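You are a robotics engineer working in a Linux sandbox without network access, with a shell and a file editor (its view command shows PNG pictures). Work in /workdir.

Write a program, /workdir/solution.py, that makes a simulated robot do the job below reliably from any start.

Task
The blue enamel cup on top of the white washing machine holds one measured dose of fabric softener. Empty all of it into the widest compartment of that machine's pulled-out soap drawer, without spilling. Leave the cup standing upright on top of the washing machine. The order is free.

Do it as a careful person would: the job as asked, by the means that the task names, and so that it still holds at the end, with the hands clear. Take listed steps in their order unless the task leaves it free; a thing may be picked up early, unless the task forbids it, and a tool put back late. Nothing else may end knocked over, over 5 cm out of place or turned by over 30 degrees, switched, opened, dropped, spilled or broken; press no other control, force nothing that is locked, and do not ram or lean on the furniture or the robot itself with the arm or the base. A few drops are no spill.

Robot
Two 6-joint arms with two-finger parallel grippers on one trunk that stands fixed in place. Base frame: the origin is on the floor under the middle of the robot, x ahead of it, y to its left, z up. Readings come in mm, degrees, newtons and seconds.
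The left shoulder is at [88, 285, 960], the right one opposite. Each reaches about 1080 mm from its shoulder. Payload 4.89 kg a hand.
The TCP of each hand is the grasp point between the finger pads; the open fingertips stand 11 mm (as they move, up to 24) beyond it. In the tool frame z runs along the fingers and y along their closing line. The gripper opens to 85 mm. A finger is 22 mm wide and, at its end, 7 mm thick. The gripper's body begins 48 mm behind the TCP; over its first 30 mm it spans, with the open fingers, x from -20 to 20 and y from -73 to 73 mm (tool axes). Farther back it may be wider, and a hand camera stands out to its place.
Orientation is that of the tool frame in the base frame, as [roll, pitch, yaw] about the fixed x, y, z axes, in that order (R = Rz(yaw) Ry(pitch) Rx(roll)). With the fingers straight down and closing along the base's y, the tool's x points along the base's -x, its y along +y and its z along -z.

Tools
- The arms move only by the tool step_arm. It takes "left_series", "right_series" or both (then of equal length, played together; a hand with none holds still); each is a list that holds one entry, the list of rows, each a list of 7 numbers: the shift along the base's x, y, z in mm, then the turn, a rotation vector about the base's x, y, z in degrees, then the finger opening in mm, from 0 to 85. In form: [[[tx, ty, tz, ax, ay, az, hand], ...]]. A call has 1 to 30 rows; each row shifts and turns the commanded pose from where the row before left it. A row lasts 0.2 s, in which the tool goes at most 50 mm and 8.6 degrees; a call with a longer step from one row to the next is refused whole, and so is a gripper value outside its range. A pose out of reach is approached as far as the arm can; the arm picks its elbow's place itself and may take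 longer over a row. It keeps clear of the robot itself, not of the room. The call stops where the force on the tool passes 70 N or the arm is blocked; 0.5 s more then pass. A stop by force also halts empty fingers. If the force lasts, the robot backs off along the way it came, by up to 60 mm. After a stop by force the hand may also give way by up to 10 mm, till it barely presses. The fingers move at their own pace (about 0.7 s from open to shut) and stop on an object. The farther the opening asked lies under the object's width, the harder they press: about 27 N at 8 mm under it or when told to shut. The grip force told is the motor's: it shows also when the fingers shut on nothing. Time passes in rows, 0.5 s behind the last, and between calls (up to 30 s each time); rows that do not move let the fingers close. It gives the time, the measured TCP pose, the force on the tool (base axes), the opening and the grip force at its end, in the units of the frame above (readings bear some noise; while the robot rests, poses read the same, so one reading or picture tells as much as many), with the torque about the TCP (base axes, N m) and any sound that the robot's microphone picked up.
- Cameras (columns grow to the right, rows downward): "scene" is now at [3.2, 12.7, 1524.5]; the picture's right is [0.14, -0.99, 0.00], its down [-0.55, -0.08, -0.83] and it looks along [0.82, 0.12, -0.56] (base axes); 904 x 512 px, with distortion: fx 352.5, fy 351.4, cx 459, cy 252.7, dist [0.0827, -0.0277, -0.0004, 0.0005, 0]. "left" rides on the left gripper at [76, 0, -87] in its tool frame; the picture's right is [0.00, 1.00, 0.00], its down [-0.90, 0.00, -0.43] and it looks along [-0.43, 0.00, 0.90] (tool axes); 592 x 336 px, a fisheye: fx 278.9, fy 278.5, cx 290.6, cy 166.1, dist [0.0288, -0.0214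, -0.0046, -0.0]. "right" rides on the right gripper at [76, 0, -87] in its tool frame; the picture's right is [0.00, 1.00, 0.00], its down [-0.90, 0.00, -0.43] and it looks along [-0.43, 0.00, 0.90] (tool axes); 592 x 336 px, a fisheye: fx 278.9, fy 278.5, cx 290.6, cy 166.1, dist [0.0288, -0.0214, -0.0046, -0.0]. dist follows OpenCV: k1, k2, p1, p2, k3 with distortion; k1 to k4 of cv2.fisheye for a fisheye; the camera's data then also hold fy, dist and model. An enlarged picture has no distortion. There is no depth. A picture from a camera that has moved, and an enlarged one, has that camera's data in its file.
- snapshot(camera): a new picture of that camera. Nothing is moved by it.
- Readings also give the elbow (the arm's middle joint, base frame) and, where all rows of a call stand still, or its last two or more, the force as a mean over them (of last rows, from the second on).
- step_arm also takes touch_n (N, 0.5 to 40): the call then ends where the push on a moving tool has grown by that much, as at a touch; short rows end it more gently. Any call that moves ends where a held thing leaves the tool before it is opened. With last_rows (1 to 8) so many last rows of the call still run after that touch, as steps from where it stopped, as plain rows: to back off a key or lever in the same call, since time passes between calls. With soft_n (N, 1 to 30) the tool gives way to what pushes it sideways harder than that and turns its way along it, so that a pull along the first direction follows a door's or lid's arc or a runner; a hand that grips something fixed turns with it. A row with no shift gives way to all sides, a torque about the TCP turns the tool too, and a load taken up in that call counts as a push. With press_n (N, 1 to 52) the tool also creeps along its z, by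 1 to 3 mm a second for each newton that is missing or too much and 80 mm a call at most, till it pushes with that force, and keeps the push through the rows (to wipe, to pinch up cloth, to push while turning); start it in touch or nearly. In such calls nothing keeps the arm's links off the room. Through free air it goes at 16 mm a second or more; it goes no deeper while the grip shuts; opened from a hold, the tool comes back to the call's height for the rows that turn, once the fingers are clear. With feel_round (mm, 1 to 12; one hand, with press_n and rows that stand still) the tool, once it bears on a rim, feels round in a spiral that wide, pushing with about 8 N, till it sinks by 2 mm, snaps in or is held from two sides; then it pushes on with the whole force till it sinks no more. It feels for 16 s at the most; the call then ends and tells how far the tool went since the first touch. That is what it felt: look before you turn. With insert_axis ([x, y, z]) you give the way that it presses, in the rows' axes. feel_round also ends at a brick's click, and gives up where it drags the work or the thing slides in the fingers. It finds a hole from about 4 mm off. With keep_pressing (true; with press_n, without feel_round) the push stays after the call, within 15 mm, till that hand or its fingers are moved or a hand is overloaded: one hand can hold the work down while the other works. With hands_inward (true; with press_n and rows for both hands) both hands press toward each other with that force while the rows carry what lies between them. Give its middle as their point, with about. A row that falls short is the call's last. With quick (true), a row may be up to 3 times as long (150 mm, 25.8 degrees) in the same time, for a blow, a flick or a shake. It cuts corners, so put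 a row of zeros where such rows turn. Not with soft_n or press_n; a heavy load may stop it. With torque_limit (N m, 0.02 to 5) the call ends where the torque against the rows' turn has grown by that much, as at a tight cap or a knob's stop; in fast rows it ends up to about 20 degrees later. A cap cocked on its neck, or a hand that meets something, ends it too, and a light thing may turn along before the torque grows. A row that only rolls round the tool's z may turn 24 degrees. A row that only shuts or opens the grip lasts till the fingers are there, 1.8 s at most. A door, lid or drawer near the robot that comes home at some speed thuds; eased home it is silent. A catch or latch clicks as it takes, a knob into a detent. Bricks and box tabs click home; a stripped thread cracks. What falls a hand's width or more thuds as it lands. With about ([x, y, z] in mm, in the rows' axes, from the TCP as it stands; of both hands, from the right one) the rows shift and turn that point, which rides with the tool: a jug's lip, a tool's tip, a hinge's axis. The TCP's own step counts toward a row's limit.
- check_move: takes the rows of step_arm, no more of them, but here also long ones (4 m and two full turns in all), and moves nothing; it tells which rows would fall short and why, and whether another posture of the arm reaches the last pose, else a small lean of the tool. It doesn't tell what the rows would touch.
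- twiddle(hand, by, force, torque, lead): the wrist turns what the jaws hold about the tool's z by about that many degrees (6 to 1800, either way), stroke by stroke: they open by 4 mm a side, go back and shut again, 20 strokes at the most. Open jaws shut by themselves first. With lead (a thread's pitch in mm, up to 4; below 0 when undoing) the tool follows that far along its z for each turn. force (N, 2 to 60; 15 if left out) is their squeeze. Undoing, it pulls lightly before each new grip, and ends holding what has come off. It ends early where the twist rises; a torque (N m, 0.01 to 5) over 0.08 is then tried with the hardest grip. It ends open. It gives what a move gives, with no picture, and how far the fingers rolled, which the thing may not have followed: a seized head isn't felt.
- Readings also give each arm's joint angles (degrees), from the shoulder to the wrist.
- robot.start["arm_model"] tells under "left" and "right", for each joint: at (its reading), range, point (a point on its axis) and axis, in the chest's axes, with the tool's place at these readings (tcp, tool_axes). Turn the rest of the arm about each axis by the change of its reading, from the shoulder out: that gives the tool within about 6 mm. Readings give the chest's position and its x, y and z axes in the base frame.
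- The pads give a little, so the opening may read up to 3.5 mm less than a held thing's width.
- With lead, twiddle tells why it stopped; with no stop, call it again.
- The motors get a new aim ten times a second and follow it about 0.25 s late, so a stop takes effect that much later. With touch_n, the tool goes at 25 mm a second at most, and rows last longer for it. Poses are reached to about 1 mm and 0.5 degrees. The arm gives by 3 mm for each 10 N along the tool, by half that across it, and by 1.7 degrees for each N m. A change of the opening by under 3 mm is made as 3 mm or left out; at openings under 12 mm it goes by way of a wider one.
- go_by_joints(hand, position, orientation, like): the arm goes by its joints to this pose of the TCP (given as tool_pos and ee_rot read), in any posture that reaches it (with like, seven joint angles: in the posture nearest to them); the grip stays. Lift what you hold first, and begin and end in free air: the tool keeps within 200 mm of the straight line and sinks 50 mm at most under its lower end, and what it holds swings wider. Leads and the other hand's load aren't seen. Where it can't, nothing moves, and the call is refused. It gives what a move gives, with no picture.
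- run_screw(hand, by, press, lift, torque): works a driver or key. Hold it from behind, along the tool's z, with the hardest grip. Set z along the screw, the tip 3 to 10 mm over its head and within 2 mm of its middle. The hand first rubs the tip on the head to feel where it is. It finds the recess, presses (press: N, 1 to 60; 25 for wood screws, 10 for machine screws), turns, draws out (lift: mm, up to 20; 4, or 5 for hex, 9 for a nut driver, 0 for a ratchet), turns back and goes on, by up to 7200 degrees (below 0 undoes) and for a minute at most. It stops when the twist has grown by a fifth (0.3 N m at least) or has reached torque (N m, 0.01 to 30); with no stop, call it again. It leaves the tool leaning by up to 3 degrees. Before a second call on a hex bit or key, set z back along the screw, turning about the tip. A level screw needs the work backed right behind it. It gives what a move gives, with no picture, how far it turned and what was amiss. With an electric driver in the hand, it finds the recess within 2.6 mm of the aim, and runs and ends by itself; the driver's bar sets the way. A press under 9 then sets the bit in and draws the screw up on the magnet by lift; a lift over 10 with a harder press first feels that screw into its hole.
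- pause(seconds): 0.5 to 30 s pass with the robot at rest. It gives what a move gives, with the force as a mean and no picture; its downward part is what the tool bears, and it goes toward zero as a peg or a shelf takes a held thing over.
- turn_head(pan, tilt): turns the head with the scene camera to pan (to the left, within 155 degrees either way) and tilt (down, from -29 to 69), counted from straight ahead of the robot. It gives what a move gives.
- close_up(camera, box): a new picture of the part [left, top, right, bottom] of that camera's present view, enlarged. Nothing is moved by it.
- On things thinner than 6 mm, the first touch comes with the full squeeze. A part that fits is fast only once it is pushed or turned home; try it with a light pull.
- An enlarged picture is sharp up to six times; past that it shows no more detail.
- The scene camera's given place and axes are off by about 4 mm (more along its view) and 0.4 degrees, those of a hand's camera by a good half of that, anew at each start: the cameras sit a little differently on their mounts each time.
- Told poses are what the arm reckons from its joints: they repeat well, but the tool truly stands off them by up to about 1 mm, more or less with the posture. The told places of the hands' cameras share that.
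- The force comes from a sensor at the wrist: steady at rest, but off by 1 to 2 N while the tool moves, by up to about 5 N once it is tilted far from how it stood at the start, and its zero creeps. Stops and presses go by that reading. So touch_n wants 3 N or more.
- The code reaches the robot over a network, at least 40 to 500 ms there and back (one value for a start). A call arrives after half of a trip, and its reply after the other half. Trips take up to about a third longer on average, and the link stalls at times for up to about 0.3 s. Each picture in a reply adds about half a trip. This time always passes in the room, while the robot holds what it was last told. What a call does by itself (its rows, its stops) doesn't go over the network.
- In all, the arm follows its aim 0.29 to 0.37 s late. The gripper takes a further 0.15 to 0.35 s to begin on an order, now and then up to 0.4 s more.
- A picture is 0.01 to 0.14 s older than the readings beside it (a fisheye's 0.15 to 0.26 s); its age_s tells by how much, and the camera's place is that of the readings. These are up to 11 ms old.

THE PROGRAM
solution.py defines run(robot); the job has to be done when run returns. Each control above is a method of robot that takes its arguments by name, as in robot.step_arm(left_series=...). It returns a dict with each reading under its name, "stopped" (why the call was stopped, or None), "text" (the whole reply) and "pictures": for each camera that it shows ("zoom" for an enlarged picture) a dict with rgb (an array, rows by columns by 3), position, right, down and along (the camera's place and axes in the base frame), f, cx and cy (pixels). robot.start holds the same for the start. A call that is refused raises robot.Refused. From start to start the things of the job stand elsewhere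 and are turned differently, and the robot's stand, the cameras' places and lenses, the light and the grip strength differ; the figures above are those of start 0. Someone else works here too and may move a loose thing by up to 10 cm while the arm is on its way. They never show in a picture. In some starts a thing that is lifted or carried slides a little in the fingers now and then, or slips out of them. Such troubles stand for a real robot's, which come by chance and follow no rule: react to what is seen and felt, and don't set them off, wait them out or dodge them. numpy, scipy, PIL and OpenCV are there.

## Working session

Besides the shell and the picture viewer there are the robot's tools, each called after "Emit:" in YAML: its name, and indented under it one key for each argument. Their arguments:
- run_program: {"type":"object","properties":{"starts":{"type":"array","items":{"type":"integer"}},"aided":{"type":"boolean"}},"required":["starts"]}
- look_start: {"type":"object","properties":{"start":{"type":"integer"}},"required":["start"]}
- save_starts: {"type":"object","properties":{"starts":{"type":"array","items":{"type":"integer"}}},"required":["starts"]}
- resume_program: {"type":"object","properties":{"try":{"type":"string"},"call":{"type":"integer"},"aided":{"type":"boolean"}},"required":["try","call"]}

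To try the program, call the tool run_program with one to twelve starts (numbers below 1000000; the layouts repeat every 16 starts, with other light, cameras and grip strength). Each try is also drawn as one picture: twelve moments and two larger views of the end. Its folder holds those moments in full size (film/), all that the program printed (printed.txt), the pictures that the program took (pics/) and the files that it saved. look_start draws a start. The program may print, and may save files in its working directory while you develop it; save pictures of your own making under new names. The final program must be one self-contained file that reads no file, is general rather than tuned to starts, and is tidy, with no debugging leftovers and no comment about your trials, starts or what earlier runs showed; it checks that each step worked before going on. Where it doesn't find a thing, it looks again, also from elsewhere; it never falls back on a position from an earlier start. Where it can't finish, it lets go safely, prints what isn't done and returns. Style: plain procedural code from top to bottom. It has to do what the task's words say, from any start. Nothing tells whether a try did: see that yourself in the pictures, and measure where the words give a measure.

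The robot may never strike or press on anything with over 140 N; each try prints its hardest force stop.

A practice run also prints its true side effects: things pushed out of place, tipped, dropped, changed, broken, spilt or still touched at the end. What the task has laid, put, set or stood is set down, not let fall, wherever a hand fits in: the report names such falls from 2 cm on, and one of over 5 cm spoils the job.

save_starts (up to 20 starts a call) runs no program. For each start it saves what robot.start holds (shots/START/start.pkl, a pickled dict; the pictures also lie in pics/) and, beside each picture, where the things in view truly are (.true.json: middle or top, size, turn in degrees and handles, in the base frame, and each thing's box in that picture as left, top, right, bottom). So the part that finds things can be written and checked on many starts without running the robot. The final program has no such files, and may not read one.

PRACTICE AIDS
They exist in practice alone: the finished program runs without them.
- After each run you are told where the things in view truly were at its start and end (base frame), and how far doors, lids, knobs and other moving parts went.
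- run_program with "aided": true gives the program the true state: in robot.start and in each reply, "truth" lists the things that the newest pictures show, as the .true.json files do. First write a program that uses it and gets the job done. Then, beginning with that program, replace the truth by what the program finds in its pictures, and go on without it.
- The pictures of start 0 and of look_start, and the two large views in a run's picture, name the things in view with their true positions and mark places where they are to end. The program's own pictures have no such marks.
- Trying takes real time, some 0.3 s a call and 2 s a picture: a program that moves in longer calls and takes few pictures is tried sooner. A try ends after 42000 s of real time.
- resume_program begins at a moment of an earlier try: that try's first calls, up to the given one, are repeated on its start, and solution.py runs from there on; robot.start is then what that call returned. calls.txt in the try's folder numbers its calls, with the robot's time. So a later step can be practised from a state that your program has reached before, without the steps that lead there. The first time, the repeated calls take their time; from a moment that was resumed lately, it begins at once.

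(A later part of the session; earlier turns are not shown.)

Emit:
run_program:
  starts: [48,50,52,54,56,57]

```text
start 48: the program crashed; ended at 14 s after 7 calls; force stops 0; side effects: none; picture: runs/011_start48/film.png
truly, at the start (base frame, mm): enamel cup middle [1050.0, 299.0, 890.0], turned -125.0 degrees; washing machine soap drawer middle [737.0, -33.0, 770.0], slid to 200.0 (shut 0.0, open 200.0); washing machine top top [1149.0, 117.0, 850.0], turned -45.0 degrees; face cloth middle [546.0, 587.0, 853.0], its own corners [[364.0, 573.0, 853.0], [553.0, 409.0, 853.0], [720.0, 598.0, 853.0], [532.0, 762.0, 853.0]], 100% lying open; wool scarf middle [801.0, 448.0, 853.0], its own corners [[577.0, 347.0, 853.0], [687.0, 233.0, 853.0], [1017.0, 550.0, 853.0], [908.0, 664.0, 853.0]], 100% lying open; tumble dryer program dial middle [481.0, 347.0, 776.0], turned to 0.0 degrees (shut 0.0, open 315.0); wool wash bottle middle [751.0, 671.0, 1470.0], turned -41.0 degrees; stain soak bottle middle [914.0, 508.0, 1460.0], turned -46.0 degrees; tumble dryer power button middle [597.0, 243.0, 760.0], slid to -0.0 (shut 0.0, open 2.0); dryer isolator switch middle [910.0, 768.0, 1092.0], turned to 8.0 degrees (shut -8.0, open 8.0); tumble dryer water tank middle [410.0, 535.0, 768.0], slid to 0.0 (shut 0.0, open 200.0)
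truly, at the end (base frame, mm): enamel cup middle [1050.0, 299.0, 890.0], turned -125.0 degrees; washing machine soap drawer middle [737.0, -33.0, 770.0], slid to 200.0 (shut 0.0, open 200.0); washing machine top top [1149.0, 117.0, 850.0], turned -45.0 degrees; washing machine program dial middle [941.0, -84.0, 776.0], turned to 0.0 degrees (shut 0.0, open 315.0); tumble dryer start button middle [671.0, 169.0, 760.0], slid to -0.0 (shut 0.0, open 2.0); tumble dryer power button middle [597.0, 243.0, 760.0], slid to -0.0 (shut 0.0, open 2.0); washing machine power button middle [1056.0, -188.0, 760.0], slid to -0.0 (shut 0.0, open 2.0)
truly, parts that move: washing machine soap drawer slides from 0 (shut) to 200 (open) mm: 200 at the start, 200 to 200 on the way, 200 at the end; tumble dryer program dial turns from 0 (shut) to 315 (open) degrees: 0 at the start, 0 to 0 on the way, 0 at the end; tumble dryer power button slides from 0 (shut) to 2 (open) mm: -0 at the start, -0 to -0 on the way, -0 at the end; dryer isolator switch turns from -8 (shut) to 8 (open) degrees: 8 at the start, 8 to 8 on the way, 8 at the end; tumble dryer water tank slides from 0 (shut) to 200 (open) mm: 0 at the start, 0 to 0 on the way, 0 at the end; washing machine program dial turns from 0 (shut) to 315 (open) degrees: 0 at the start, 0 to 0 on the way, 0 at the end; tumble dryer start button slides from 0 (shut) to 2 (open) mm: -0 at the start, -0 to -0 on the way, -0 at the end; washing machine power button slides from 0 (shut) to 2 (open) mm: -0 at the start, -0 to -0 on the way, -0 at the end
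Traceback (most recent call last):
  File "solution.py", line 770, in run
    do_job(robot, state)
    ~~~~~~^^^^^^^^^^^^^^
  File "solution.py", line 828, in do_job
    _do_job(Spy(), state)
    ~~~~~~~^^^^^^^^^^^^^^
  File "solution.py", line 747, in do_job
    measure_drawer(robot, state)
    ~~~~~~~~~~~~~~^^^^^^^^^^^^^^
  File "solution.py", line 788, in g
    r = f(robot, state, *a, **k)
  File "solution.py", line 558, in measure_drawer
    for picture in drawer_views(robot, state):
                   ~~~~~~~~~~~~^^^^^^^^^^^^^^
  File "solution.py", line 552, in drawer_views
    picture = hand_view(robot, state, hand, calibrate=True)
  File "solution.py", line 525, in hand_view
    picture, tool = state["readings"]["pictures"][hand], tool_pose(state, hand)
                                                         ~~~~~~~~~^^^^^^^^^^^^^
  File "solution.py", line 461, in tool_pose
    R = Rotation.from_euler("xyz", readings[hand + "_ee_rot"], degrees=True).as_matrix()
                                   ~~~~~~~~^^^^^^^^^^^^^^^^^^
KeyError: 'left_ee_rot'

start 50: the program crashed; ended at 14 s after 7 calls; force stops 0; side effects: none; picture: runs/011_start50/film.png
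truly, at the start (base frame, mm): enamel cup middle [837.0, 115.0, 890.0], turned 90.0 degrees; washing machine soap drawer middle [666.0, 37.0, 770.0], slid to 200.0 (shut 0.0, open 200.0); washing machine top top [1078.0, 187.0, 850.0], turned -45.0 degrees; wool scarf middle [730.0, 518.0, 853.0], its own corners [[507.0, 418.0, 853.0], [617.0, 304.0, 853.0], [947.0, 620.0, 853.0], [837.0, 735.0, 853.0]], 100% lying open; tumble dryer power button middle [526.0, 314.0, 760.0], slid to -0.0 (shut 0.0, open 2.0); tumble dryer program dial middle [411.0, 418.0, 776.0], turned to 0.0 degrees (shut 0.0, open 315.0); tumble dryer start button middle [600.0, 239.0, 760.0], slid to -0.0 (shut 0.0, open 2.0); face cloth middle [476.0, 658.0, 853.0], its own corners [[293.0, 644.0, 853.0], [482.0, 480.0, 853.0], [649.0, 669.0, 853.0], [461.0, 833.0, 853.0]], 100% lying open
truly, at the end (base frame, mm): enamel cup middle [837.0, 115.0, 890.0], turned 90.0 degrees; washing machine soap drawer middle [666.0, 37.0, 770.0], slid to 200.0 (shut 0.0, open 200.0); washing machine top top [1078.0, 187.0, 850.0], turned -45.0 degrees; washing machine program dial middle [870.0, -14.0, 776.0], turned to 0.0 degrees (shut 0.0, open 315.0); tumble dryer start button middle [600.0, 239.0, 760.0], slid to -0.0 (shut 0.0, open 2.0); hand towel middle [635.0, -667.0, 1094.0], its own corners [[728.0, -560.0, 977.0], [530.0, -747.0, 981.0], [545.0, -768.0, 978.0], [743.0, -582.0, 982.0]], 15% lying open; tumble dryer power button middle [526.0, 314.0, 760.0], slid to -0.0 (shut 0.0, open 2.0); softener bottle middle [1030.0, 235.0, 975.0], turned -45.0 degrees
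truly, parts that move: washing machine soap drawer slides from 0 (shut) to 200 (open) mm: 200 at the start, 200 to 200 on the way, 200 at the end; tumble dryer power button slides from 0 (shut) to 2 (open) mm: -0 at the start, -0 to -0 on the way, -0 at the end; tumble dryer program dial turns from 0 (shut) to 315 (open) degrees: 0 at the start, 0 to 0 on the way, 0 at the end; tumble dryer start button slides from 0 (shut) to 2 (open) mm: -0 at the start, -0 to -0 on the way, -0 at the end; washing machine program dial turns from 0 (shut) to 315 (open) degrees: 0 at the start, 0 to 0 on the way, 0 at the end
Traceback (most recent call last):
  File "solution.py", line 770, in run
    do_job(robot, state)
    ~~~~~~^^^^^^^^^^^^^^
  File "solution.py", line 828, in do_job
    _do_job(Spy(), state)
    ~~~~~~~^^^^^^^^^^^^^^
  File "solution.py", line 747, in do_job
    measure_drawer(robot, state)
    ~~~~~~~~~~~~~~^^^^^^^^^^^^^^
  File "solution.py", line 788, in g
    r = f(robot, state, *a, **k)
  File "solution.py", line 558, in measure_drawer
    for picture in drawer_views(robot, state):
                   ~~~~~~~~~~~~^^^^^^^^^^^^^^
  File "solution.py", line 552, in drawer_views
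    picture = hand_view(robot, state, hand, calibrate=True)
  File "solution.py", line 525, in hand_view
    picture, tool = state["readings"]["pictures"][hand], tool_pose(state, hand)
                                                         ~~~~~~~~~^^^^^^^^^^^^^
  File "solution.py", line 461, in tool_pose
    R = Rotation.from_euler("xyz", readings[hand + "_ee_rot"], degrees=True).as_matrix()
                                   ~~~~~~~~^^^^^^^^^^^^^^^^^^
KeyError: 'left_ee_rot'

start 52: the program crashed; ended at 13 s after 7 calls; force stops 0; side effects: none; picture: runs/011_start52/film.png
truly, at the start (base frame, mm): enamel cup middle [941.0, 179.0, 890.0], turned 31.0 degrees; washing machine soap drawer middle [772.0, 2.0, 770.0], slid to 200.0 (shut 0.0, open 200.0); washing machine top top [1184.0, 152.0, 850.0], turned -45.0 degrees; tumble dryer program dial middle [517.0, 382.0, 776.0], turned to 0.0 degrees (shut 0.0, open 315.0); face cloth middle [582.0, 622.0, 853.0], its own corners [[400.0, 608.0, 853.0], [588.0, 445.0, 853.0], [755.0, 634.0, 853.0], [567.0, 797.0, 853.0]], 100% lying open; tumble dryer power button middle [632.0, 278.0, 760.0], slid to -0.0 (shut 0.0, open 2.0); wool scarf middle [836.0, 483.0, 853.0], its own corners [[613.0, 382.0, 853.0], [723.0, 268.0, 853.0], [1053.0, 585.0, 853.0], [943.0, 699.0, 853.0]], 100% lying open; tumble dryer water tank middle [445.0, 570.0, 768.0], slid to 0.0 (shut 0.0, open 200.0); tumble dryer start button middle [706.0, 204.0, 760.0], slid to -0.0 (shut 0.0, open 2.0)
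truly, at the end (base frame, mm): enamel cup middle [941.0, 179.0, 890.0], turned 31.0 degrees; washing machine soap drawer middle [772.0, 2.0, 770.0], slid to 200.0 (shut 0.0, open 200.0); washing machine top top [1184.0, 152.0, 850.0], turned -45.0 degrees; washing machine program dial middle [976.0, -49.0, 776.0], turned to 0.0 degrees (shut 0.0, open 315.0); tumble dryer start button middle [706.0, 204.0, 760.0], slid to -0.0 (shut 0.0, open 2.0); tumble dryer power button middle [632.0, 278.0, 760.0], slid to -0.0 (shut 0.0, open 2.0); softener bottle middle [1159.0, 177.0, 975.0], turned -45.0 degrees; washing machine power button middle [1092.0, -153.0, 760.0], slid to -0.0 (shut 0.0, open 2.0)
truly, parts that move: washing machine soap drawer slides from 0 (shut) to 200 (open) mm: 200 at the start, 200 to 200 on the way, 200 at the end; tumble dryer program dial turns from 0 (shut) to 315 (open) degrees: 0 at the start, 0 to 0 on the way, 0 at the end; tumble dryer power button slides from 0 (shut) to 2 (open) mm: -0 at the start, -0 to -0 on the way, -0 at the end; tumble dryer water tank slides from 0 (shut) to 200 (open) mm: 0 at the start, 0 to 0 on the way, 0 at the end; tumble dryer start button slides from 0 (shut) to 2 (open) mm: -0 at the start, -0 to -0 on the way, -0 at the end; washing machine program dial turns from 0 (shut) to 315 (open) degrees: 0 at the start, 0 to 0 on the way, 0 at the end; washing machine power button slides from 0 (shut) to 2 (open) mm: -0 at the start, -0 to -0 on the way, -0 at the end
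Traceback (most recent call last):
  File "solution.py", line 770, in run
    do_job(robot, state)
    ~~~~~~^^^^^^^^^^^^^^
  File "solution.py", line 828, in do_job
    _do_job(Spy(), state)
    ~~~~~~~^^^^^^^^^^^^^^
  File "solution.py", line 747, in do_job
    measure_drawer(robot, state)
    ~~~~~~~~~~~~~~^^^^^^^^^^^^^^
  File "solution.py", line 788, in g
    r = f(robot, state, *a, **k)
  File "solution.py", line 558, in measure_drawer
    for picture in drawer_views(robot, state):
                   ~~~~~~~~~~~~^^^^^^^^^^^^^^
  File "solution.py", line 552, in drawer_views
    picture = hand_view(robot, state, hand, calibrate=True)
  File "solution.py", line 525, in hand_view
    picture, tool = state["readings"]["pictures"][hand], tool_pose(state, hand)
                                                         ~~~~~~~~~^^^^^^^^^^^^^
  File "solution.py", line 461, in tool_pose
    R = Rotation.from_euler("xyz", readings[hand + "_ee_rot"], degrees=True).as_matrix()
                                   ~~~~~~~~^^^^^^^^^^^^^^^^^^
KeyError: 'left_ee_rot'

start 54: the program crashed; ended at 15 s after 7 calls; force stops 0; side effects: none; picture: runs/011_start54/film.png
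truly, at the start (base frame, mm): enamel cup middle [995.0, 175.0, 890.0], turned -55.0 degrees; washing machine soap drawer middle [701.0, 2.0, 770.0], slid to 200.0 (shut 0.0, open 200.0); washing machine top top [1114.0, 152.0, 850.0], turned -45.0 degrees; wool scarf middle [765.0, 483.0, 853.0], its own corners [[542.0, 383.0, 853.0], [652.0, 268.0, 853.0], [982.0, 585.0, 853.0], [872.0, 700.0, 853.0]], 100% lying open; stain soak bottle middle [878.0, 544.0, 1460.0], turned -46.0 degrees; face cloth middle [511.0, 623.0, 853.0], its own corners [[329.0, 609.0, 853.0], [517.0, 445.0, 853.0], [684.0, 634.0, 853.0], [496.0, 797.0, 853.0]], 100% lying open; tumble dryer program dial middle [446.0, 382.0, 776.0], turned to 0.0 degrees (shut 0.0, open 315.0); tumble dryer power button middle [561.0, 279.0, 760.0], slid to -0.0 (shut 0.0, open 2.0)
truly, at the end (base frame, mm): enamel cup middle [995.0, 175.0, 890.0], turned -55.0 degrees; washing machine soap drawer middle [701.0, 2.0, 770.0], slid to 200.0 (shut 0.0, open 200.0); washing machine top top [1114.0, 152.0, 850.0], turned -45.0 degrees; washing machine program dial middle [906.0, -49.0, 776.0], turned to 0.0 degrees (shut 0.0, open 315.0); tumble dryer start button middle [635.0, 204.0, 760.0], slid to -0.0 (shut 0.0, open 2.0); softener bottle middle [1110.0, 78.0, 975.0], turned -45.0 degrees; tumble dryer power button middle [561.0, 279.0, 760.0], slid to -0.0 (shut 0.0, open 2.0); washing machine power button middle [1021.0, -153.0, 760.0], slid to -0.0 (shut 0.0, open 2.0); hand towel middle [670.0, -702.0, 1094.0], its own corners [[764.0, -595.0, 977.0], [565.0, -782.0, 981.0], [581.0, -803.0, 978.0], [779.0, -617.0, 982.0]], 15% lying open
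truly, parts that move: washing machine soap drawer slides from 0 (shut) to 200 (open) mm: 200 at the start, 200 to 200 on the way, 200 at the end; tumble dryer program dial turns from 0 (shut) to 315 (open) degrees: 0 at the start, 0 to 0 on the way, 0 at the end; tumble dryer power button slides from 0 (shut) to 2 (open) mm: -0 at the start, -0 to -0 on the way, -0 at the end; tumble dryer water tank slides from 0 (shut) to 200 (open) mm: 0 at the start, 0 to 0 on the way, 0 at the end; washing machine program dial turns from 0 (shut) to 315 (open) degrees: 0 at the start, 0 to 0 on the way, 0 at the end; tumble dryer start button slides from 0 (shut) to 2 (open) mm: -0 at the start, -0 to -0 on the way, -0 at the end; washing machine power button slides from 0 (shut) to 2 (open) mm: -0 at the start, -0 to -0 on the way, -0 at the end
Traceback (most recent call last):
  File "solution.py", line 770, in run
    do_job(robot, state)
    ~~~~~~^^^^^^^^^^^^^^
  File "solution.py", line 828, in do_job
    _do_job(Spy(), state)
    ~~~~~~~^^^^^^^^^^^^^^
  File "solution.py", line 747, in do_job
    measure_drawer(robot, state)
    ~~~~~~~~~~~~~~^^^^^^^^^^^^^^
  File "solution.py", line 788, in g
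    r = f(robot, state, *a, **k)
  File "solution.py", line 558, in measure_drawer
    for picture in drawer_views(robot, state):
                   ~~~~~~~~~~~~^^^^^^^^^^^^^^
  File "solution.py", line 552, in drawer_views
    picture = hand_view(robot, state, hand, calibrate=True)
  File "solution.py", line 525, in hand_view
    picture, tool = state["readings"]["pictures"][hand], tool_pose(state, hand)
                                                         ~~~~~~~~~^^^^^^^^^^^^^
  File "solution.py", line 461, in tool_pose
    R = Rotation.from_euler("xyz", readings[hand + "_ee_rot"], degrees=True).as_matrix()
                                   ~~~~~~~~^^^^^^^^^^^^^^^^^^
KeyError: 'left_ee_rot'

start 56: the program crashed; ended at 14 s after 7 calls; force stops 0; side effects: none; picture: runs/011_start56/film.png
truly, at the start (base frame, mm): enamel cup middle [834.0, 174.0, 890.0], turned -146.0 degrees; washing machine soap drawer middle [666.0, 37.0, 770.0], slid to 200.0 (shut 0.0, open 200.0); washing machine top top [1078.0, 187.0, 850.0], turned -45.0 degrees; wool scarf middle [730.0, 518.0, 853.0], its own corners [[507.0, 418.0, 853.0], [617.0, 304.0, 853.0], [947.0, 620.0, 853.0], [837.0, 735.0, 853.0]], 100% lying open; tumble dryer power button middle [526.0, 314.0, 760.0], slid to -0.0 (shut 0.0, open 2.0); tumble dryer start button middle [600.0, 239.0, 760.0], slid to -0.0 (shut 0.0, open 2.0); tumble dryer program dial middle [411.0, 418.0, 776.0], turned to 0.0 degrees (shut 0.0, open 315.0); face cloth middle [476.0, 658.0, 853.0], its own corners [[293.0, 644.0, 853.0], [482.0, 480.0, 853.0], [649.0, 669.0, 853.0], [461.0, 833.0, 853.0]], 100% lying open
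truly, at the end (base frame, mm): enamel cup middle [834.0, 174.0, 890.0], turned -146.0 degrees; washing machine soap drawer middle [666.0, 37.0, 770.0], slid to 200.0 (shut 0.0, open 200.0); washing machine top top [1078.0, 187.0, 850.0], turned -45.0 degrees; washing machine program dial middle [870.0, -14.0, 776.0], turned to 0.0 degrees (shut 0.0, open 315.0); tumble dryer start button middle [600.0, 239.0, 760.0], slid to -0.0 (shut 0.0, open 2.0); hand towel middle [635.0, -667.0, 1094.0], its own corners [[728.0, -560.0, 977.0], [530.0, -747.0, 981.0], [545.0, -768.0, 978.0], [743.0, -582.0, 982.0]], 15% lying open; softener bottle middle [1066.0, 104.0, 975.0], turned -45.0 degrees; tumble dryer power button middle [526.0, 314.0, 760.0], slid to -0.0 (shut 0.0, open 2.0); washing machine power button middle [985.0, -118.0, 760.0], slid to -0.0 (shut 0.0, open 2.0)
truly, parts that move: washing machine soap drawer slides from 0 (shut) to 200 (open) mm: 200 at the start, 200 to 200 on the way, 200 at the end; tumble dryer power button slides from 0 (shut) to 2 (open) mm: -0 at the start, -0 to -0 on the way, -0 at the end; tumble dryer start button slides from 0 (shut) to 2 (open) mm: -0 at the start, -0 to -0 on the way, -0 at the end; tumble dryer program dial turns from 0 (shut) to 315 (open) degrees: 0 at the start, 0 to 0 on the way, 0 at the end; washing machine program dial turns from 0 (shut) to 315 (open) degrees: 0 at the start, 0 to 0 on the way, 0 at the end; washing machine power button slides from 0 (shut) to 2 (open) mm: -0 at the start, -0 to -0 on the way, -0 at the end
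Traceback (most recent call last):
  File "solution.py", line 770, in run
    do_job(robot, state)
    ~~~~~~^^^^^^^^^^^^^^
  File "solution.py", line 828, in do_job
    _do_job(Spy(), state)
    ~~~~~~~^^^^^^^^^^^^^^
  File "solution.py", line 747, in do_job
    measure_drawer(robot, state)
    ~~~~~~~~~~~~~~^^^^^^^^^^^^^^
  File "solution.py", line 788, in g
    r = f(robot, state, *a, **k)
  File "solution.py", line 558, in measure_drawer
    for picture in drawer_views(robot, state):
                   ~~~~~~~~~~~~^^^^^^^^^^^^^^
  File "solution.py", line 552, in drawer_views
    picture = hand_view(robot, state, hand, calibrate=True)
  File "solution.py", line 525, in hand_view
    picture, tool = state["readings"]["pictures"][hand], tool_pose(state, hand)
                                                         ~~~~~~~~~^^^^^^^^^^^^^
  File "solution.py", line 461, in tool_pose
    R = Rotation.from_euler("xyz", readings[hand + "_ee_rot"], degrees=True).as_matrix()
                                   ~~~~~~~~^^^^^^^^^^^^^^^^^^
KeyError: 'left_ee_rot'

start 57: the program crashed; ended at 13 s after 7 calls; force stops 0; side effects: none; picture: runs/011_start57/film.png
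truly, at the start (base frame, mm): enamel cup middle [848.0, 112.0, 890.0], turned 171.0 degrees; washing machine soap drawer middle [701.0, 2.0, 770.0], slid to 200.0 (shut 0.0, open 200.0); washing machine top top [1114.0, 152.0, 850.0], turned -45.0 degrees; wool scarf middle [765.0, 483.0, 853.0], its own corners [[542.0, 382.0, 853.0], [652.0, 268.0, 853.0], [982.0, 585.0, 853.0], [872.0, 699.0, 853.0]], 100% lying open; face cloth middle [511.0, 622.0, 853.0], its own corners [[329.0, 608.0, 853.0], [517.0, 445.0, 853.0], [685.0, 634.0, 853.0], [496.0, 797.0, 853.0]], 100% lying open; tumble dryer program dial middle [446.0, 382.0, 776.0], turned to 0.0 degrees (shut 0.0, open 315.0); tumble dryer power button middle [561.0, 278.0, 760.0], slid to -0.0 (shut 0.0, open 2.0)
truly, at the end (base frame, mm): enamel cup middle [848.0, 112.0, 890.0], turned 171.0 degrees; washing machine soap drawer middle [701.0, 2.0, 770.0], slid to 200.0 (shut 0.0, open 200.0); washing machine top top [1114.0, 152.0, 850.0], turned -45.0 degrees; washing machine program dial middle [906.0, -49.0, 776.0], turned to 0.0 degrees (shut 0.0, open 315.0); tumble dryer start button middle [635.0, 204.0, 760.0], slid to -0.0 (shut 0.0, open 2.0); tumble dryer power button middle [561.0, 278.0, 760.0], slid to -0.0 (shut 0.0, open 2.0); softener bottle middle [1086.0, 180.0, 975.0], turned -45.0 degrees; hand towel middle [670.0, -702.0, 1094.0], its own corners [[763.0, -595.0, 977.0], [565.0, -782.0, 981.0], [580.0, -803.0, 978.0], [778.0, -617.0, 982.0]], 15% lying open
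truly, parts that move: washing machine soap drawer slides from 0 (shut) to 200 (open) mm: 200 at the start, 200 to 200 on the way, 200 at the end; tumble dryer program dial turns from 0 (shut) to 315 (open) degrees: 0 at the start, 0 to 0 on the way, 0 at the end; tumble dryer power button slides from 0 (shut) to 2 (open) mm: -0 at the start, -0 to -0 on the way, -0 at the end; tumble dryer water tank slides from 0 (shut) to 200 (open) mm: 0 at the start, 0 to 0 on the way, 0 at the end; washing machine program dial turns from 0 (shut) to 315 (open) degrees: 0 at the start, 0 to 0 on the way, 0 at the end; tumble dryer start button slides from 0 (shut) to 2 (open) mm: -0 at the start, -0 to -0 on the way, -0 at the end
Traceback (most recent call last):
  File "solution.py", line 770, in run
    do_job(robot, state)
    ~~~~~~^^^^^^^^^^^^^^
  File "solution.py", line 828, in do_job
    _do_job(Spy(), state)
    ~~~~~~~^^^^^^^^^^^^^^
  File "solution.py", line 747, in do_job
    measure_drawer(robot, state)
    ~~~~~~~~~~~~~~^^^^^^^^^^^^^^
  File "solution.py", line 788, in g
    r = f(robot, state, *a, **k)
  File "solution.py", line 558, in measure_drawer
    for picture in drawer_views(robot, state):
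                   ~~~~~~~~~~~~^^^^^^^^^^^^^^
  File "solution.py", line 552, in drawer_views
    picture = hand_view(robot, state, hand, calibrate=True)
  File "solution.py", line 525, in hand_view
    picture, tool = state["readings"]["pictures"][hand], tool_pose(state, hand)
                                                         ~~~~~~~~~^^^^^^^^^^^^^
  File "solution.py", line 461, in tool_pose
    R = Rotation.from_euler("xyz", readings[hand + "_ee_rot"], degrees=True).as_matrix()
                                   ~~~~~~~~^^^^^^^^^^^^^^^^^^
KeyError: 'left_ee_rot'
```

```bash
cd /workdir; ls; ls dev; wc -l dev/final.py dev/wrap.py; sed -n 1,400p dev/final.py
```

```text
dev
pics
runs
shots
solution.py
start0
base_collect.py
cam.py
collect_run.py
d1.py
d2.py
final.py
g1.py
kin.py
m1.py
mk.sh
mont.py
p_plan.py
p_see.py
plan1.py
proto_run.py
splash_run.py
t_all.py
t_cup.py
t_fing.py
t_held.py
t_mach.py
t_plan.py
t_plan2.py
t_shape.py
truth.py
v1.py
v2.py
v3.py
v4.py
v5.py
wrap.py
  776 dev/final.py
   59 dev/wrap.py
  835 total
"""Empties the blue cup into the widest compartment of the soap drawer and stands it back on the machine.

Lengths are in mm, angles in degrees, poses are 4 x 4 matrices in the base frame.
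Machine frame: origin on the floor under the front face, at the drawer's middle; u to the right, v into the machine.
Cup frame: origin in the middle of its foot, x toward the handle, z toward the mouth.
"""
import itertools

import cv2
import numpy as np
from scipy.spatial.transform import Rotation

UP = np.array([0.0, 0.0, 1.0])
SIDE = {"left": 1, "right": -1}

# The machine: heights, and boxes (low corner, high corner) that arm and cup keep out of.
TOP_Z, LID_Z, PANEL_Z, RIM_Z, FLOOR_Z = 850.0, 835.0, 823.0, 812.0, 755.0
DRAWER_HALF = 86
ROOM = np.array([
    [-114, -2, 0, 485, 600, TOP_Z],           # washing machine
    [-108, -230, 700, 108, -180, PANEL_Z],    # front of the drawer
    [-20, 435, 0, 280, 560, TOP_Z + 22],      # dish
    [300, 400, 0, 500, 560, TOP_Z + 320],     # spray bottle
    [-750, -12, 0, -130, 600, TOP_Z + 5],     # dryer
    [-750, 590, 0, 600, 700, 2500],           # back wall
    [500, -1500, 0, 600, 700, 2500],          # side wall
    [-750, 380, 1290, 600, 700, 1700]])       # wall cabinet
# Its edges: height, middle (u, v), length along u and v, and the side that is brighter (0: a bright line).
DRAWER_EDGES = ([(RIM_Z, side * DRAWER_HALF, v, 0, 75, 0) for side in (-1, 1) for v in (-130, -50)]
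                + [(z, u, v, 80, 0, sign) for z, v, sign in ((LID_Z, 0, 1), (PANEL_Z, -185, -1)) for u in (-43, 43)])
FAR_EDGES = ([(LID_Z, u, 0, 170, 0, 1) for u in (200, 380)] + [(TOP_Z, u, 550, 150, 0, -1) for u in (-30, 200)]
             + [(TOP_Z, u, v, 0, 180, sign) for u, sign in ((-112, 1), (483, -1)) for v in (95, 275)])
NEAR_EDGES = ([(RIM_Z, side * (DRAWER_HALF + 2), v, 0, 75, -side) for side in (-1, 1) for v in (-130, -50)]
              + [(PANEL_Z, side * 107, -194, 0, 12, -side) for side in (-1, 1)] + [(TOP_Z, -112, 30, 0, 50, 1)])

# The cup and the softener bottle.
FOOT_R, CUP_R, CUP_H, HANDLE_R = 37.5, 40.0, 80.0, 5.8
HANDLE = np.array([[40, 0, 66], [60, 0, 66], [69, 0, 62], [73, 0, 53], [72, 0, 42], [70, 0, 30],
                   [65, 0, 21], [56, 0, 17], [40, 0, 17]], float)
YAWS = np.arange(-180, 180, 3)
BOTTLE_R, BOTTLE_H = 33.0, 255.0

# The robot: joint ranges, spheres (x, y, z, radius) round the hand, and the outline of an open finger's pad.
JOINT_LOW = np.array([-170, -95, 2, -66, 12, -175])
JOINT_HIGH = np.array([170, 112, 164, 273, 168, 175])
HAND = np.array([(0, side * y, z, r) for side in (-1, 1)
                 for y, z, r in ((47, 3, 13), (50, -18, 14), (60, -40, 18), (56, -78, 20))]
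                + [(0, 0, z, 41) for z in (-85, -120, -160, -200)] + [(81, 0, -99, 21), (-42, 0, -100, 22)], float)
PAD = np.array([[12.5, 43, -24], [12.5, 43, 11.5], [-11.2, 43, 11.5], [-11.2, 43, -24]])
PARK = {"left": [400, 480, 1200], "right": [380, -380, 1200]}
HEAD_POSES = [(5, 38), (-15, 42), (25, 42), (5, 25), (5, 52)]

# The way the job is done.
OPEN, HOLD = 85, 60          # finger openings
PITCH, GRIP_H = 42.0, 63.0   # the fingers point this far down and hold the cup this far over its foot
FAR, NEAR = 110, 55          # the hand stops this far from the grasp to look
CARRY = 20.0                 # height of the carried cup over the machine
LIP_V = -110                 # where along the drawer the lip is held
DRY_TILT, EMPTY_TILT, FULL_TILT = 42.0, 100.0, 108.0


class Unfinished(Exception):
    """The job cannot be carried on."""


# ---------------------------------------------------------------- poses

def turn(axis, degrees):
    vector = np.radians(np.asarray(degrees, float))[..., None] * np.eye(3)["xyz".index(axis)]
    return Rotation.from_rotvec(vector.reshape(-1, 3)).as_matrix().reshape(vector.shape[:-1] + (3, 3))


def frame(R=np.eye(3), p=np.zeros(3)):
    T = np.zeros(np.broadcast_shapes(np.shape(R)[:-2], np.shape(p)[:-1]) + (4, 4))
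    T[..., :3, :3], T[..., :3, 3], T[..., 3, 3] = R, p, 1
    return T


def shifted(T, by):
    return frame(T[..., :3, :3], T[..., :3, 3] + by)


def backed(tool, by):
    return shifted(tool, -by * tool[..., :3, 2])


def place(T, points):
    return np.einsum("...ij,nj->...ni", T[..., :3, :3], points) + T[..., None, :3, 3]


def wrap(degrees):
    return (degrees + 180) % 360 - 180


def heading(vector):
    return np.degrees(np.arctan2(vector[..., 1], vector[..., 0]))


def tilt_of(cup):
    return np.degrees(np.arccos(np.clip(cup[2, 2], -1, 1)))


def difference(A, B):
    """The shift and the rotation vector that lead from pose A to pose B."""
    return B[:3, 3] - A[:3, 3], Rotation.from_matrix(B[:3, :3] @ A[:3, :3].T).as_rotvec(degrees=True)


def close_to(A, B, mm, degrees):
    shift, spin = difference(A, B)
    return np.linalg.norm(shift) < mm and np.linalg.norm(spin) < degrees


def subdivided(poses, mm, degrees):
    """The straight way through the poses, in steps no longer than given."""
    path = [poses[0]]
    for A, B in zip(poses, poses[1:]):
        shift, spin = difference(A, B)
        steps = int(max(np.linalg.norm(shift) / mm, np.linalg.norm(spin) / degrees)) + 1
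        s = np.arange(1, steps + 1)[:, None] / steps
        path += list(frame(Rotation.from_rotvec(s * spin, degrees=True).as_matrix() @ A[:3, :3], A[:3, 3] + s * shift))


# ---------------------------------------------------------------- planning

def arm_shape(hand, tool):
    """Joint angles, spare reach, and spheres round hand and forearm, for any array of tool poses."""
    side, x, z = SIDE[hand], tool[..., :3, 0], tool[..., :3, 2]
    shoulder, upper, fore = np.array([60, 420 * side, 960.0]), 425, 392
    wrist = tool[..., :3, 3] - 242 * z
    d = wrist - shoulder
    pan = np.arctan2(d[..., 1], d[..., 0]) + side * np.arcsin(np.minimum(134 / np.hypot(d[..., 0], d[..., 1]), 1))
    ahead = np.stack([np.cos(pan), np.sin(pan), 0 * pan], -1)
    inward = side * np.cross(ahead, UP)
    link = side * np.cross(inward, z)
    link /= np.linalg.norm(link, axis=-1, keepdims=True) + 1e-9
    end = wrist - 100 * link
    out, up = ((end - shoulder) * ahead).sum(-1), end[..., 2] - shoulder[2]
    span = np.hypot(out, up)
    bend = np.arccos(np.clip((span ** 2 - upper ** 2 - fore ** 2) / (2 * upper * fore), -1, 1))
    lean = np.arctan2(out, up) - np.arctan2(fore * np.sin(bend), upper + fore * np.cos(bend))
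    nod = (lean + bend + np.pi / 2 - np.arctan2((link * ahead).sum(-1), link[..., 2]) + 1.33) % (2 * np.pi) - 1.33
    roll = side * np.arctan2((np.cross(link, x) * z).sum(-1), -(x * link).sum(-1))
    joints = np.degrees(np.stack([-side * pan, lean, bend, nod, np.arccos((z * inward).sum(-1)), roll], -1))
    elbow = shoulder + upper * (np.sin(lean)[..., None] * ahead + np.cos(lean)[..., None] * UP)
    links = [wrist - 20 * z, wrist - 50 * link] + [end - t * inward for t in (0, 50, 100, 147)]
    links += [(1 - s) * (end - 127 * inward) + s * elbow for s in np.linspace(0.15, 1, 6)]
    centres = np.concatenate([place(tool, HAND[:, :3]), np.stack(links, -2)], -2)
    return joints, upper + fore - span, centres, np.r_[HAND[:, 3], [46] * len(links)]


def clearance(state, centres, radii):
    """The least gap between these spheres and the room, the drawer's walls and the bottle."""
    local = (centres - state["machine"][:3, 3]) @ state["machine"][:3, :3]
    gap = np.inf
    for box in state["boxes"]:
        outside = np.maximum(box[:3] - local, local - box[3:])
        gap = np.minimum(gap, np.linalg.norm(np.maximum(outside, 0), axis=-1) + np.minimum(outside.max(-1), 0))
    if "bottle" in state:
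        offset = centres - state["bottle"]
        sideways = np.hypot(offset[..., 0], offset[..., 1]) - BOTTLE_R - 5
        gap = np.minimum(gap, np.maximum(sideways, offset[..., 2] - BOTTLE_H))
    return (gap - radii).min(-1)


def arm_margin(state, hand, path):
    """How well a path of the tool keeps off the room, the joints' stops and the end of the reach (about mm)."""
    joints, reach, centres, radii = arm_shape(hand, path)
    to_stops = np.minimum(joints - JOINT_LOW, JOINT_HIGH - joints)[..., [0, 1, 3, 4, 5]].min(-1)
    margin = np.minimum.reduce([clearance(state, centres, radii), 2 * to_stops, 3 * reach]).min(-1)
    return np.where(np.abs(np.diff(joints, axis=-2)).max((-1, -2)) < 60, margin, -100)


def cup_margin(state, path):
    ring = CUP_R * turn("z", np.arange(0, 360, 15))[:, :, 0]
    points = np.concatenate([ring + h * UP for h in (0, CUP_H / 2, CUP_H)] + [HANDLE])
    return clearance(state, place(path, points), np.r_[[0] * 3 * len(ring), [HANDLE_R] * len(HANDLE)]).min(-1)


def pour_path(state, tilt, lip, towards, swing, gap):
    """Poses of the cup as it tilts toward the drawer's front with its lip over the compartment.

    lip is the lip's angle from the handle, towards the pour's angle from the drawer's length, swing a turn about
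    the vertical that is used up before the softener runs, and gap the lip's last height over the drawer's walls.
    """
    tilt = np.asarray(tilt, float) + 0 * lip
    direction = heading(-state["machine"][:3, 1]) + towards + swing * np.clip(1 - tilt / DRY_TILT, 0, 1)
    R = turn("z", direction) @ turn("y", tilt)
    lowest = RIM_Z + gap + (TOP_Z + CARRY - RIM_Z - gap) * np.clip((60 - tilt) / 30, 0, 1)
    height = lowest + CUP_H * np.maximum(np.cos(np.radians(tilt)), 0) + 0.5 * np.maximum(tilt - 95, 0)
    spot = state["machine"][:3] @ [np.mean(state["compartment"]), LIP_V, 0, 1]
    return frame(R @ turn("z", -lip + 0 * tilt), spot + height[..., None] * UP - R @ [CUP_R, 0, CUP_H])


def grasp_path(hand, grasp):
    """The tool's way from its parking place to the grasp."""
    return subdivided([parked(hand), backed(grasp, FAR + 60), backed(grasp, FAR), grasp], 60, 15)


def can_carry(state, hand, cup, grip, pour, margin):
    path = subdivided([cup, shifted(cup, CARRY * UP), pour_path(state, 0, *pour)], 25, 12)
    return arm_margin(state, hand, path @ grip) > margin and cup_margin(state, path[1:]) > margin - 3


def best_pours(state, hand, cup, grip):
    """The best few ways to pour with this grip, each with its merit. A low lip splashes least."""
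    lips = [lip for lip in wrap(heading(grip[:3, 2]) + np.arange(-60, 61, 15)) if abs(lip) >= 45]
    pours = np.array(list(itertools.product(lips, (-20, 0, 20), (-90, -45, 0, 45, 90, 135), (-4, 6, 16, 30))))
    paths = pour_path(state, np.linspace(0, FULL_TILT, 13), *pours.T[..., None])
    margin = np.minimum(arm_margin(state, hand, paths @ grip), cup_margin(state, paths) + 6)
    lip, towards, swing, gap = pours.T
    merit = (2 * np.minimum(margin, 20) - 0.6 * gap - 0.15 * abs(towards) - 0.03 * abs(swing)
             - 0.3 * np.maximum(75 - abs(lip), 0))
    good = ((merit[i], pours[i]) for i in np.argsort(-merit)
            if margin[i] > 8 and can_carry(state, hand, cup, grip, pours[i], 8))
    return list(itertools.islice(good, 3))


def plans(state, cup):
    """Yields (hand, grip, pour), the better ones first. The handle lies before or behind the fingers."""
    grasps = []
    for hand, approach in itertools.product(SIDE, np.r_[-45:46:5, 140:221:5]):
        grip = frame(turn("z", approach) @ turn("y", 90 + PITCH), GRIP_H * UP)
        margin = arm_margin(state, hand, grasp_path(hand, cup @ grip))
        if margin > 8:
            by_handle = np.interp(abs(wrap(approach)), [0, 34, 48, 138, 153], [-15, 0, -8, -8, 0])
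            roll = abs(arm_shape(hand, cup @ grip)[0][5])
            grasps.append((min(margin, 30) + by_handle - 0.1 * roll, hand, grip))
    grasps.sort(key=lambda grasp: -grasp[0])
    for first in range(0, len(grasps), 6):
        found = [(merit + more, hand, grip, pour) for merit, hand, grip in grasps[first:first + 6]
                 for more, pour in best_pours(state, hand, cup, grip)]
        for _, hand, grip, pour in sorted(found, key=lambda plan: -plan[0]):
            yield hand, grip, pour


# ---------------------------------------------------------------- reading pictures

def project(picture, points):
    x, y, z = ((points - picture["position"]) @ picture[axis] for axis in ("right", "down", "along"))
    off_axis = np.hypot(x, y) + 1e-9
    t, terms = np.arctan2(off_axis, z), list(picture.get("dist", []))
    if picture.get("model") != "fisheye":
        t, terms = np.tan(np.minimum(t, 1.05)), terms[:2]
    scale = np.minimum(t, 1.75) * np.polyval(terms[::-1] + [1], np.minimum(t, 1.75) ** 2) / off_axis
    return np.stack([picture["cx"] + picture["f"] * x * scale,
                     picture["cy"] + picture.get("fy", picture["f"]) * y * scale], -1)


def pixels_per_mm(picture, cup):
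    return picture["f"] / np.linalg.norm(cup[:3] @ [0, 0, CUP_H / 2, 1] - picture["position"])


def sample(image, pixels):
    return cv2.remap(image, pixels.astype(np.float32), None, cv2.INTER_LINEAR, borderMode=cv2.BORDER_REPLICATE)


def log_colours(picture):
    return np.log(cv2.GaussianBlur(picture["rgb"].astype(np.float32), (0, 0), 0.7) + 10)


def colour_masks(picture):
    """Where the picture shows the cup's enamel and the bottle's purple, judged against its white parts."""
    colours = log_colours(picture)
    few = colours[::4, ::4].reshape(-1, 3)
    white = np.median(few[few.sum(1) >= np.percentile(few.sum(1), 65)], 0)
    red, green, blue = np.moveaxis(colours - white, -1, 0)
    enamel = (blue - red > 0.22) & (green - red > -0.03) & (blue - green > 0.13)
    purple = (blue - green > 0.3) & (red - green > 0.15)
    return enamel * np.clip((-red - 0.45) / 0.35, 0, 1), purple.astype(np.float32)


def plan_view(picture, grey, machine, us, vs, z):
    """The picture as seen from straight above, for things at height z."""
    grid = np.stack(np.broadcast_arrays(us, vs[:, None], z), -1)
    return sample(grey, project(picture, grid @ machine[:3, :3].T + machine[:3, 3]))


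def ridge(view, wide):
    return view - np.maximum(np.roll(view, wide, -1), np.roll(view, -wide, -1))


def match_machine(picture, guess, edges, reach, turns, step):
    """The machine's pose near guess whose edges show best in the picture, and how well they do (0 to 1)."""
    grey = log_colours(picture).mean(-1)
    n = int(reach / step)
    middles = np.array(edges)[:, 1:3].T
    us, vs = (step * np.arange((m.min() - 95) // step - n, (m.max() + 95) // step + n) for m in middles)
    best = guess, 0
    for angle in turns:
        machine = guess @ frame(turn("z", angle))
        views = {z: plan_view(picture, grey, machine, us, vs, z) for z in {edge[0] for edge in edges}}
        total = 0
        for z, u, v, long_u, long_v, sign in edges:
            view = cv2.blur(views[z], (int(long_u / step) | 1, int(long_v / step) | 1))
            if sign:
                line = sign * cv2.Sobel(view, -1, int(long_u == 0), int(long_v == 0)) / 4
            else:
                line = 2 * ridge(view, round(5 / step))
            i, j = np.searchsorted(vs, v - step / 2), np.searchsorted(us, u - step / 2)
            line = np.maximum(line[i - n:i + n + 1, j - n:j + n + 1], 0)
            total = total + line / (line + 0.03 * step ** 0.5)
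        total = cv2.GaussianBlur(total, (0, 0), 0.8) / len(edges)
        i, j = np.unravel_index(total.argmax(), total.shape)
        if total[i, j] > best[1]:
            best = machine @ frame(p=step * np.array([j - n, i - n, 0])), total[i, j]
    return best


def widest_compartment(picture, machine):
    """The u of the two walls of the widest of the drawer's three compartments."""
    us = np.arange(-DRAWER_HALF, DRAWER_HALF + 1.0)
    view = plan_view(picture, log_colours(picture).mean(-1), machine, us, np.arange(-170.0, -20), RIM_Z)
    strength = np.where(abs(us) < DRAWER_HALF - 20, ridge(view.mean(0), 5), -1)
    first = us[strength.argmax()]
    second = us[np.where(abs(us - first) > 20, strength, -1).argmax()]
    walls = np.sort([-DRAWER_HALF, first, second, DRAWER_HALF])
    widest = np.diff(walls).argmax()
    return walls[widest:widest + 2]


def floor_roughness(picture, machine, compartment):
    """How mottled the compartment's floor looks: it is smooth until softener lies on it."""
    us = np.mean(compartment) + np.arange(-25.0, 26)
    view = plan_view(picture, log_colours(picture).mean(-1), machine, us, np.arange(-165.0, -15), FLOOR_Z)
    along = cv2.GaussianBlur(view, (0, 0), 2)
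    return np.median(abs(along[8:] - 2 * along[4:-4] + along[:-8]))


def search_top(picture, machine, mask, radius, heights, top):
    """The spot on the machine where an upright round thing of the mask's colour fits best, and how well."""
    spots = place(machine, np.array([(u, v, TOP_Z) for u in range(-100, 475, 5) for v in range(10, 540, 5)]))
    towards = ((picture["position"] - spots) * [1, 1, 0])[:, None]
    towards /= np.linalg.norm(towards, axis=-1, keepdims=True)
    mask = np.pad(mask[1:-1, 1:-1], 1)

    def shown(pattern):
        aside, before, height = np.array(pattern).T[..., None]
        points = spots[:, None] + radius * (aside * np.cross(UP, towards) + before * towards) + height * UP
        return sample(mask, project(picture, points)).mean(1)

    score = shown([(a, np.sqrt(1 - a * a), h) for a in (-0.8, -0.4, 0, 0.4, 0.8) for h in heights])
    score -= 0.5 * shown([(a, 0, h) for a in (-1.25, 1.25) for h in heights])
    score -= 0.6 * shown([(a, before, h) for a in (-0.3, 0, 0.3) for before, h in ((1.3, 0), (0, top))])
    return spots[score.argmax()], score.max()


def search_cup(picture, machine):
    return search_top(picture, machine, colour_masks(picture)[0], CUP_R, (8, 25, 45, 70), CUP_H + 5)


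def search_bottle(picture, machine):
    return search_top(picture, machine, colour_masks(picture)[1], BOTTLE_R, (8, 16, 150, 175), BOTTLE_H - 15)


def fit_outline(picture, outline, spread, searches):
    """Changes the parameters of a dark thing's outline until it lies on the picture's edges.

    outline gives lines of points for the parameters, spread tells how far each is likely to change, and searches
    how many pixels off an edge is sought in each round. Gives the parameters and the share of points that fit.
    """
    red = np.exp(log_colours(picture)[..., 0] / 2)
    spread = np.array(spread, float)
    change = 0 * spread

    def misses(parameters):
        return ((project(picture, outline(parameters)).reshape(-1, 2) - edges) * normals).sum(1)

    for search in searches:
        pixels = project(picture, outline(change))
        tangents = np.gradient(pixels, axis=1).reshape(-1, 2)
        normals = tangents[:, ::-1] * [1, -1] / (np.linalg.norm(tangents, axis=1, keepdims=True) + 1e-9)
        pixels, offsets = pixels.reshape(-1, 2), np.arange(-search - 1, search + 1.1, 0.25)
        profiles = sample(red, pixels[:, None] + offsets[:, None] * normals[:, None])
        rises = (profiles[:, 8:] - profiles[:, :-8]) * np.exp(-0.5 * (offsets[4:-4] / search) ** 2)
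        edges = pixels + offsets[4:-4][rises.argmax(1), None] * normals
        weights = np.clip(rises.max(1) - 0.3, 0, 1)
        slopes = np.stack([misses(change + 0.01 * e) - misses(change) for e in np.eye(len(change))], 1) / 0.01
        for _ in range(3):
            miss = misses(change)
            trust = weights / (4 + (8 * miss / search) ** 2)
            change = change - np.linalg.solve(slopes.T @ (trust[:, None] * slopes) + np.diag(spread ** -2),
                                              slopes.T @ (trust * miss) + change / spread ** 2)
    return change, np.mean((abs(misses(change)) < 0.5 * searches[-1]) & (weights > 0.1))


def pad_outline(tool):
    s = np.linspace(0.15, 0.85, 12)[:, None]
    lines = PAD[:-1, None] * (1 - s) + PAD[1:, None] * s
    return np.concatenate([lines[:, ::-1], lines * [1, -1, 1]]) @ tool[:3, :3].T + tool[:3, 3]


def cup_outline(cup, eye):
    """Foot, side, rim and side of the cup's wall as seen from eye."""
    x, y, z = (eye - cup[:3, 3]) @ cup[:3, :3]
    s = np.linspace(0.06, 0.94, 24)
    half = np.arccos(FOOT_R / max(np.hypot(x, y), CUP_R))
    angles = np.arctan2(y, x) + half * np.stack([1 - 2 * s, -1 + 0 * s, 2 * s - 1, 1 + 0 * s])
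    rise = np.stack([0 * s, s, 1 + 0 * s, 1 - s])
    radii = FOOT_R + (CUP_R - FOOT_R) * rise
```

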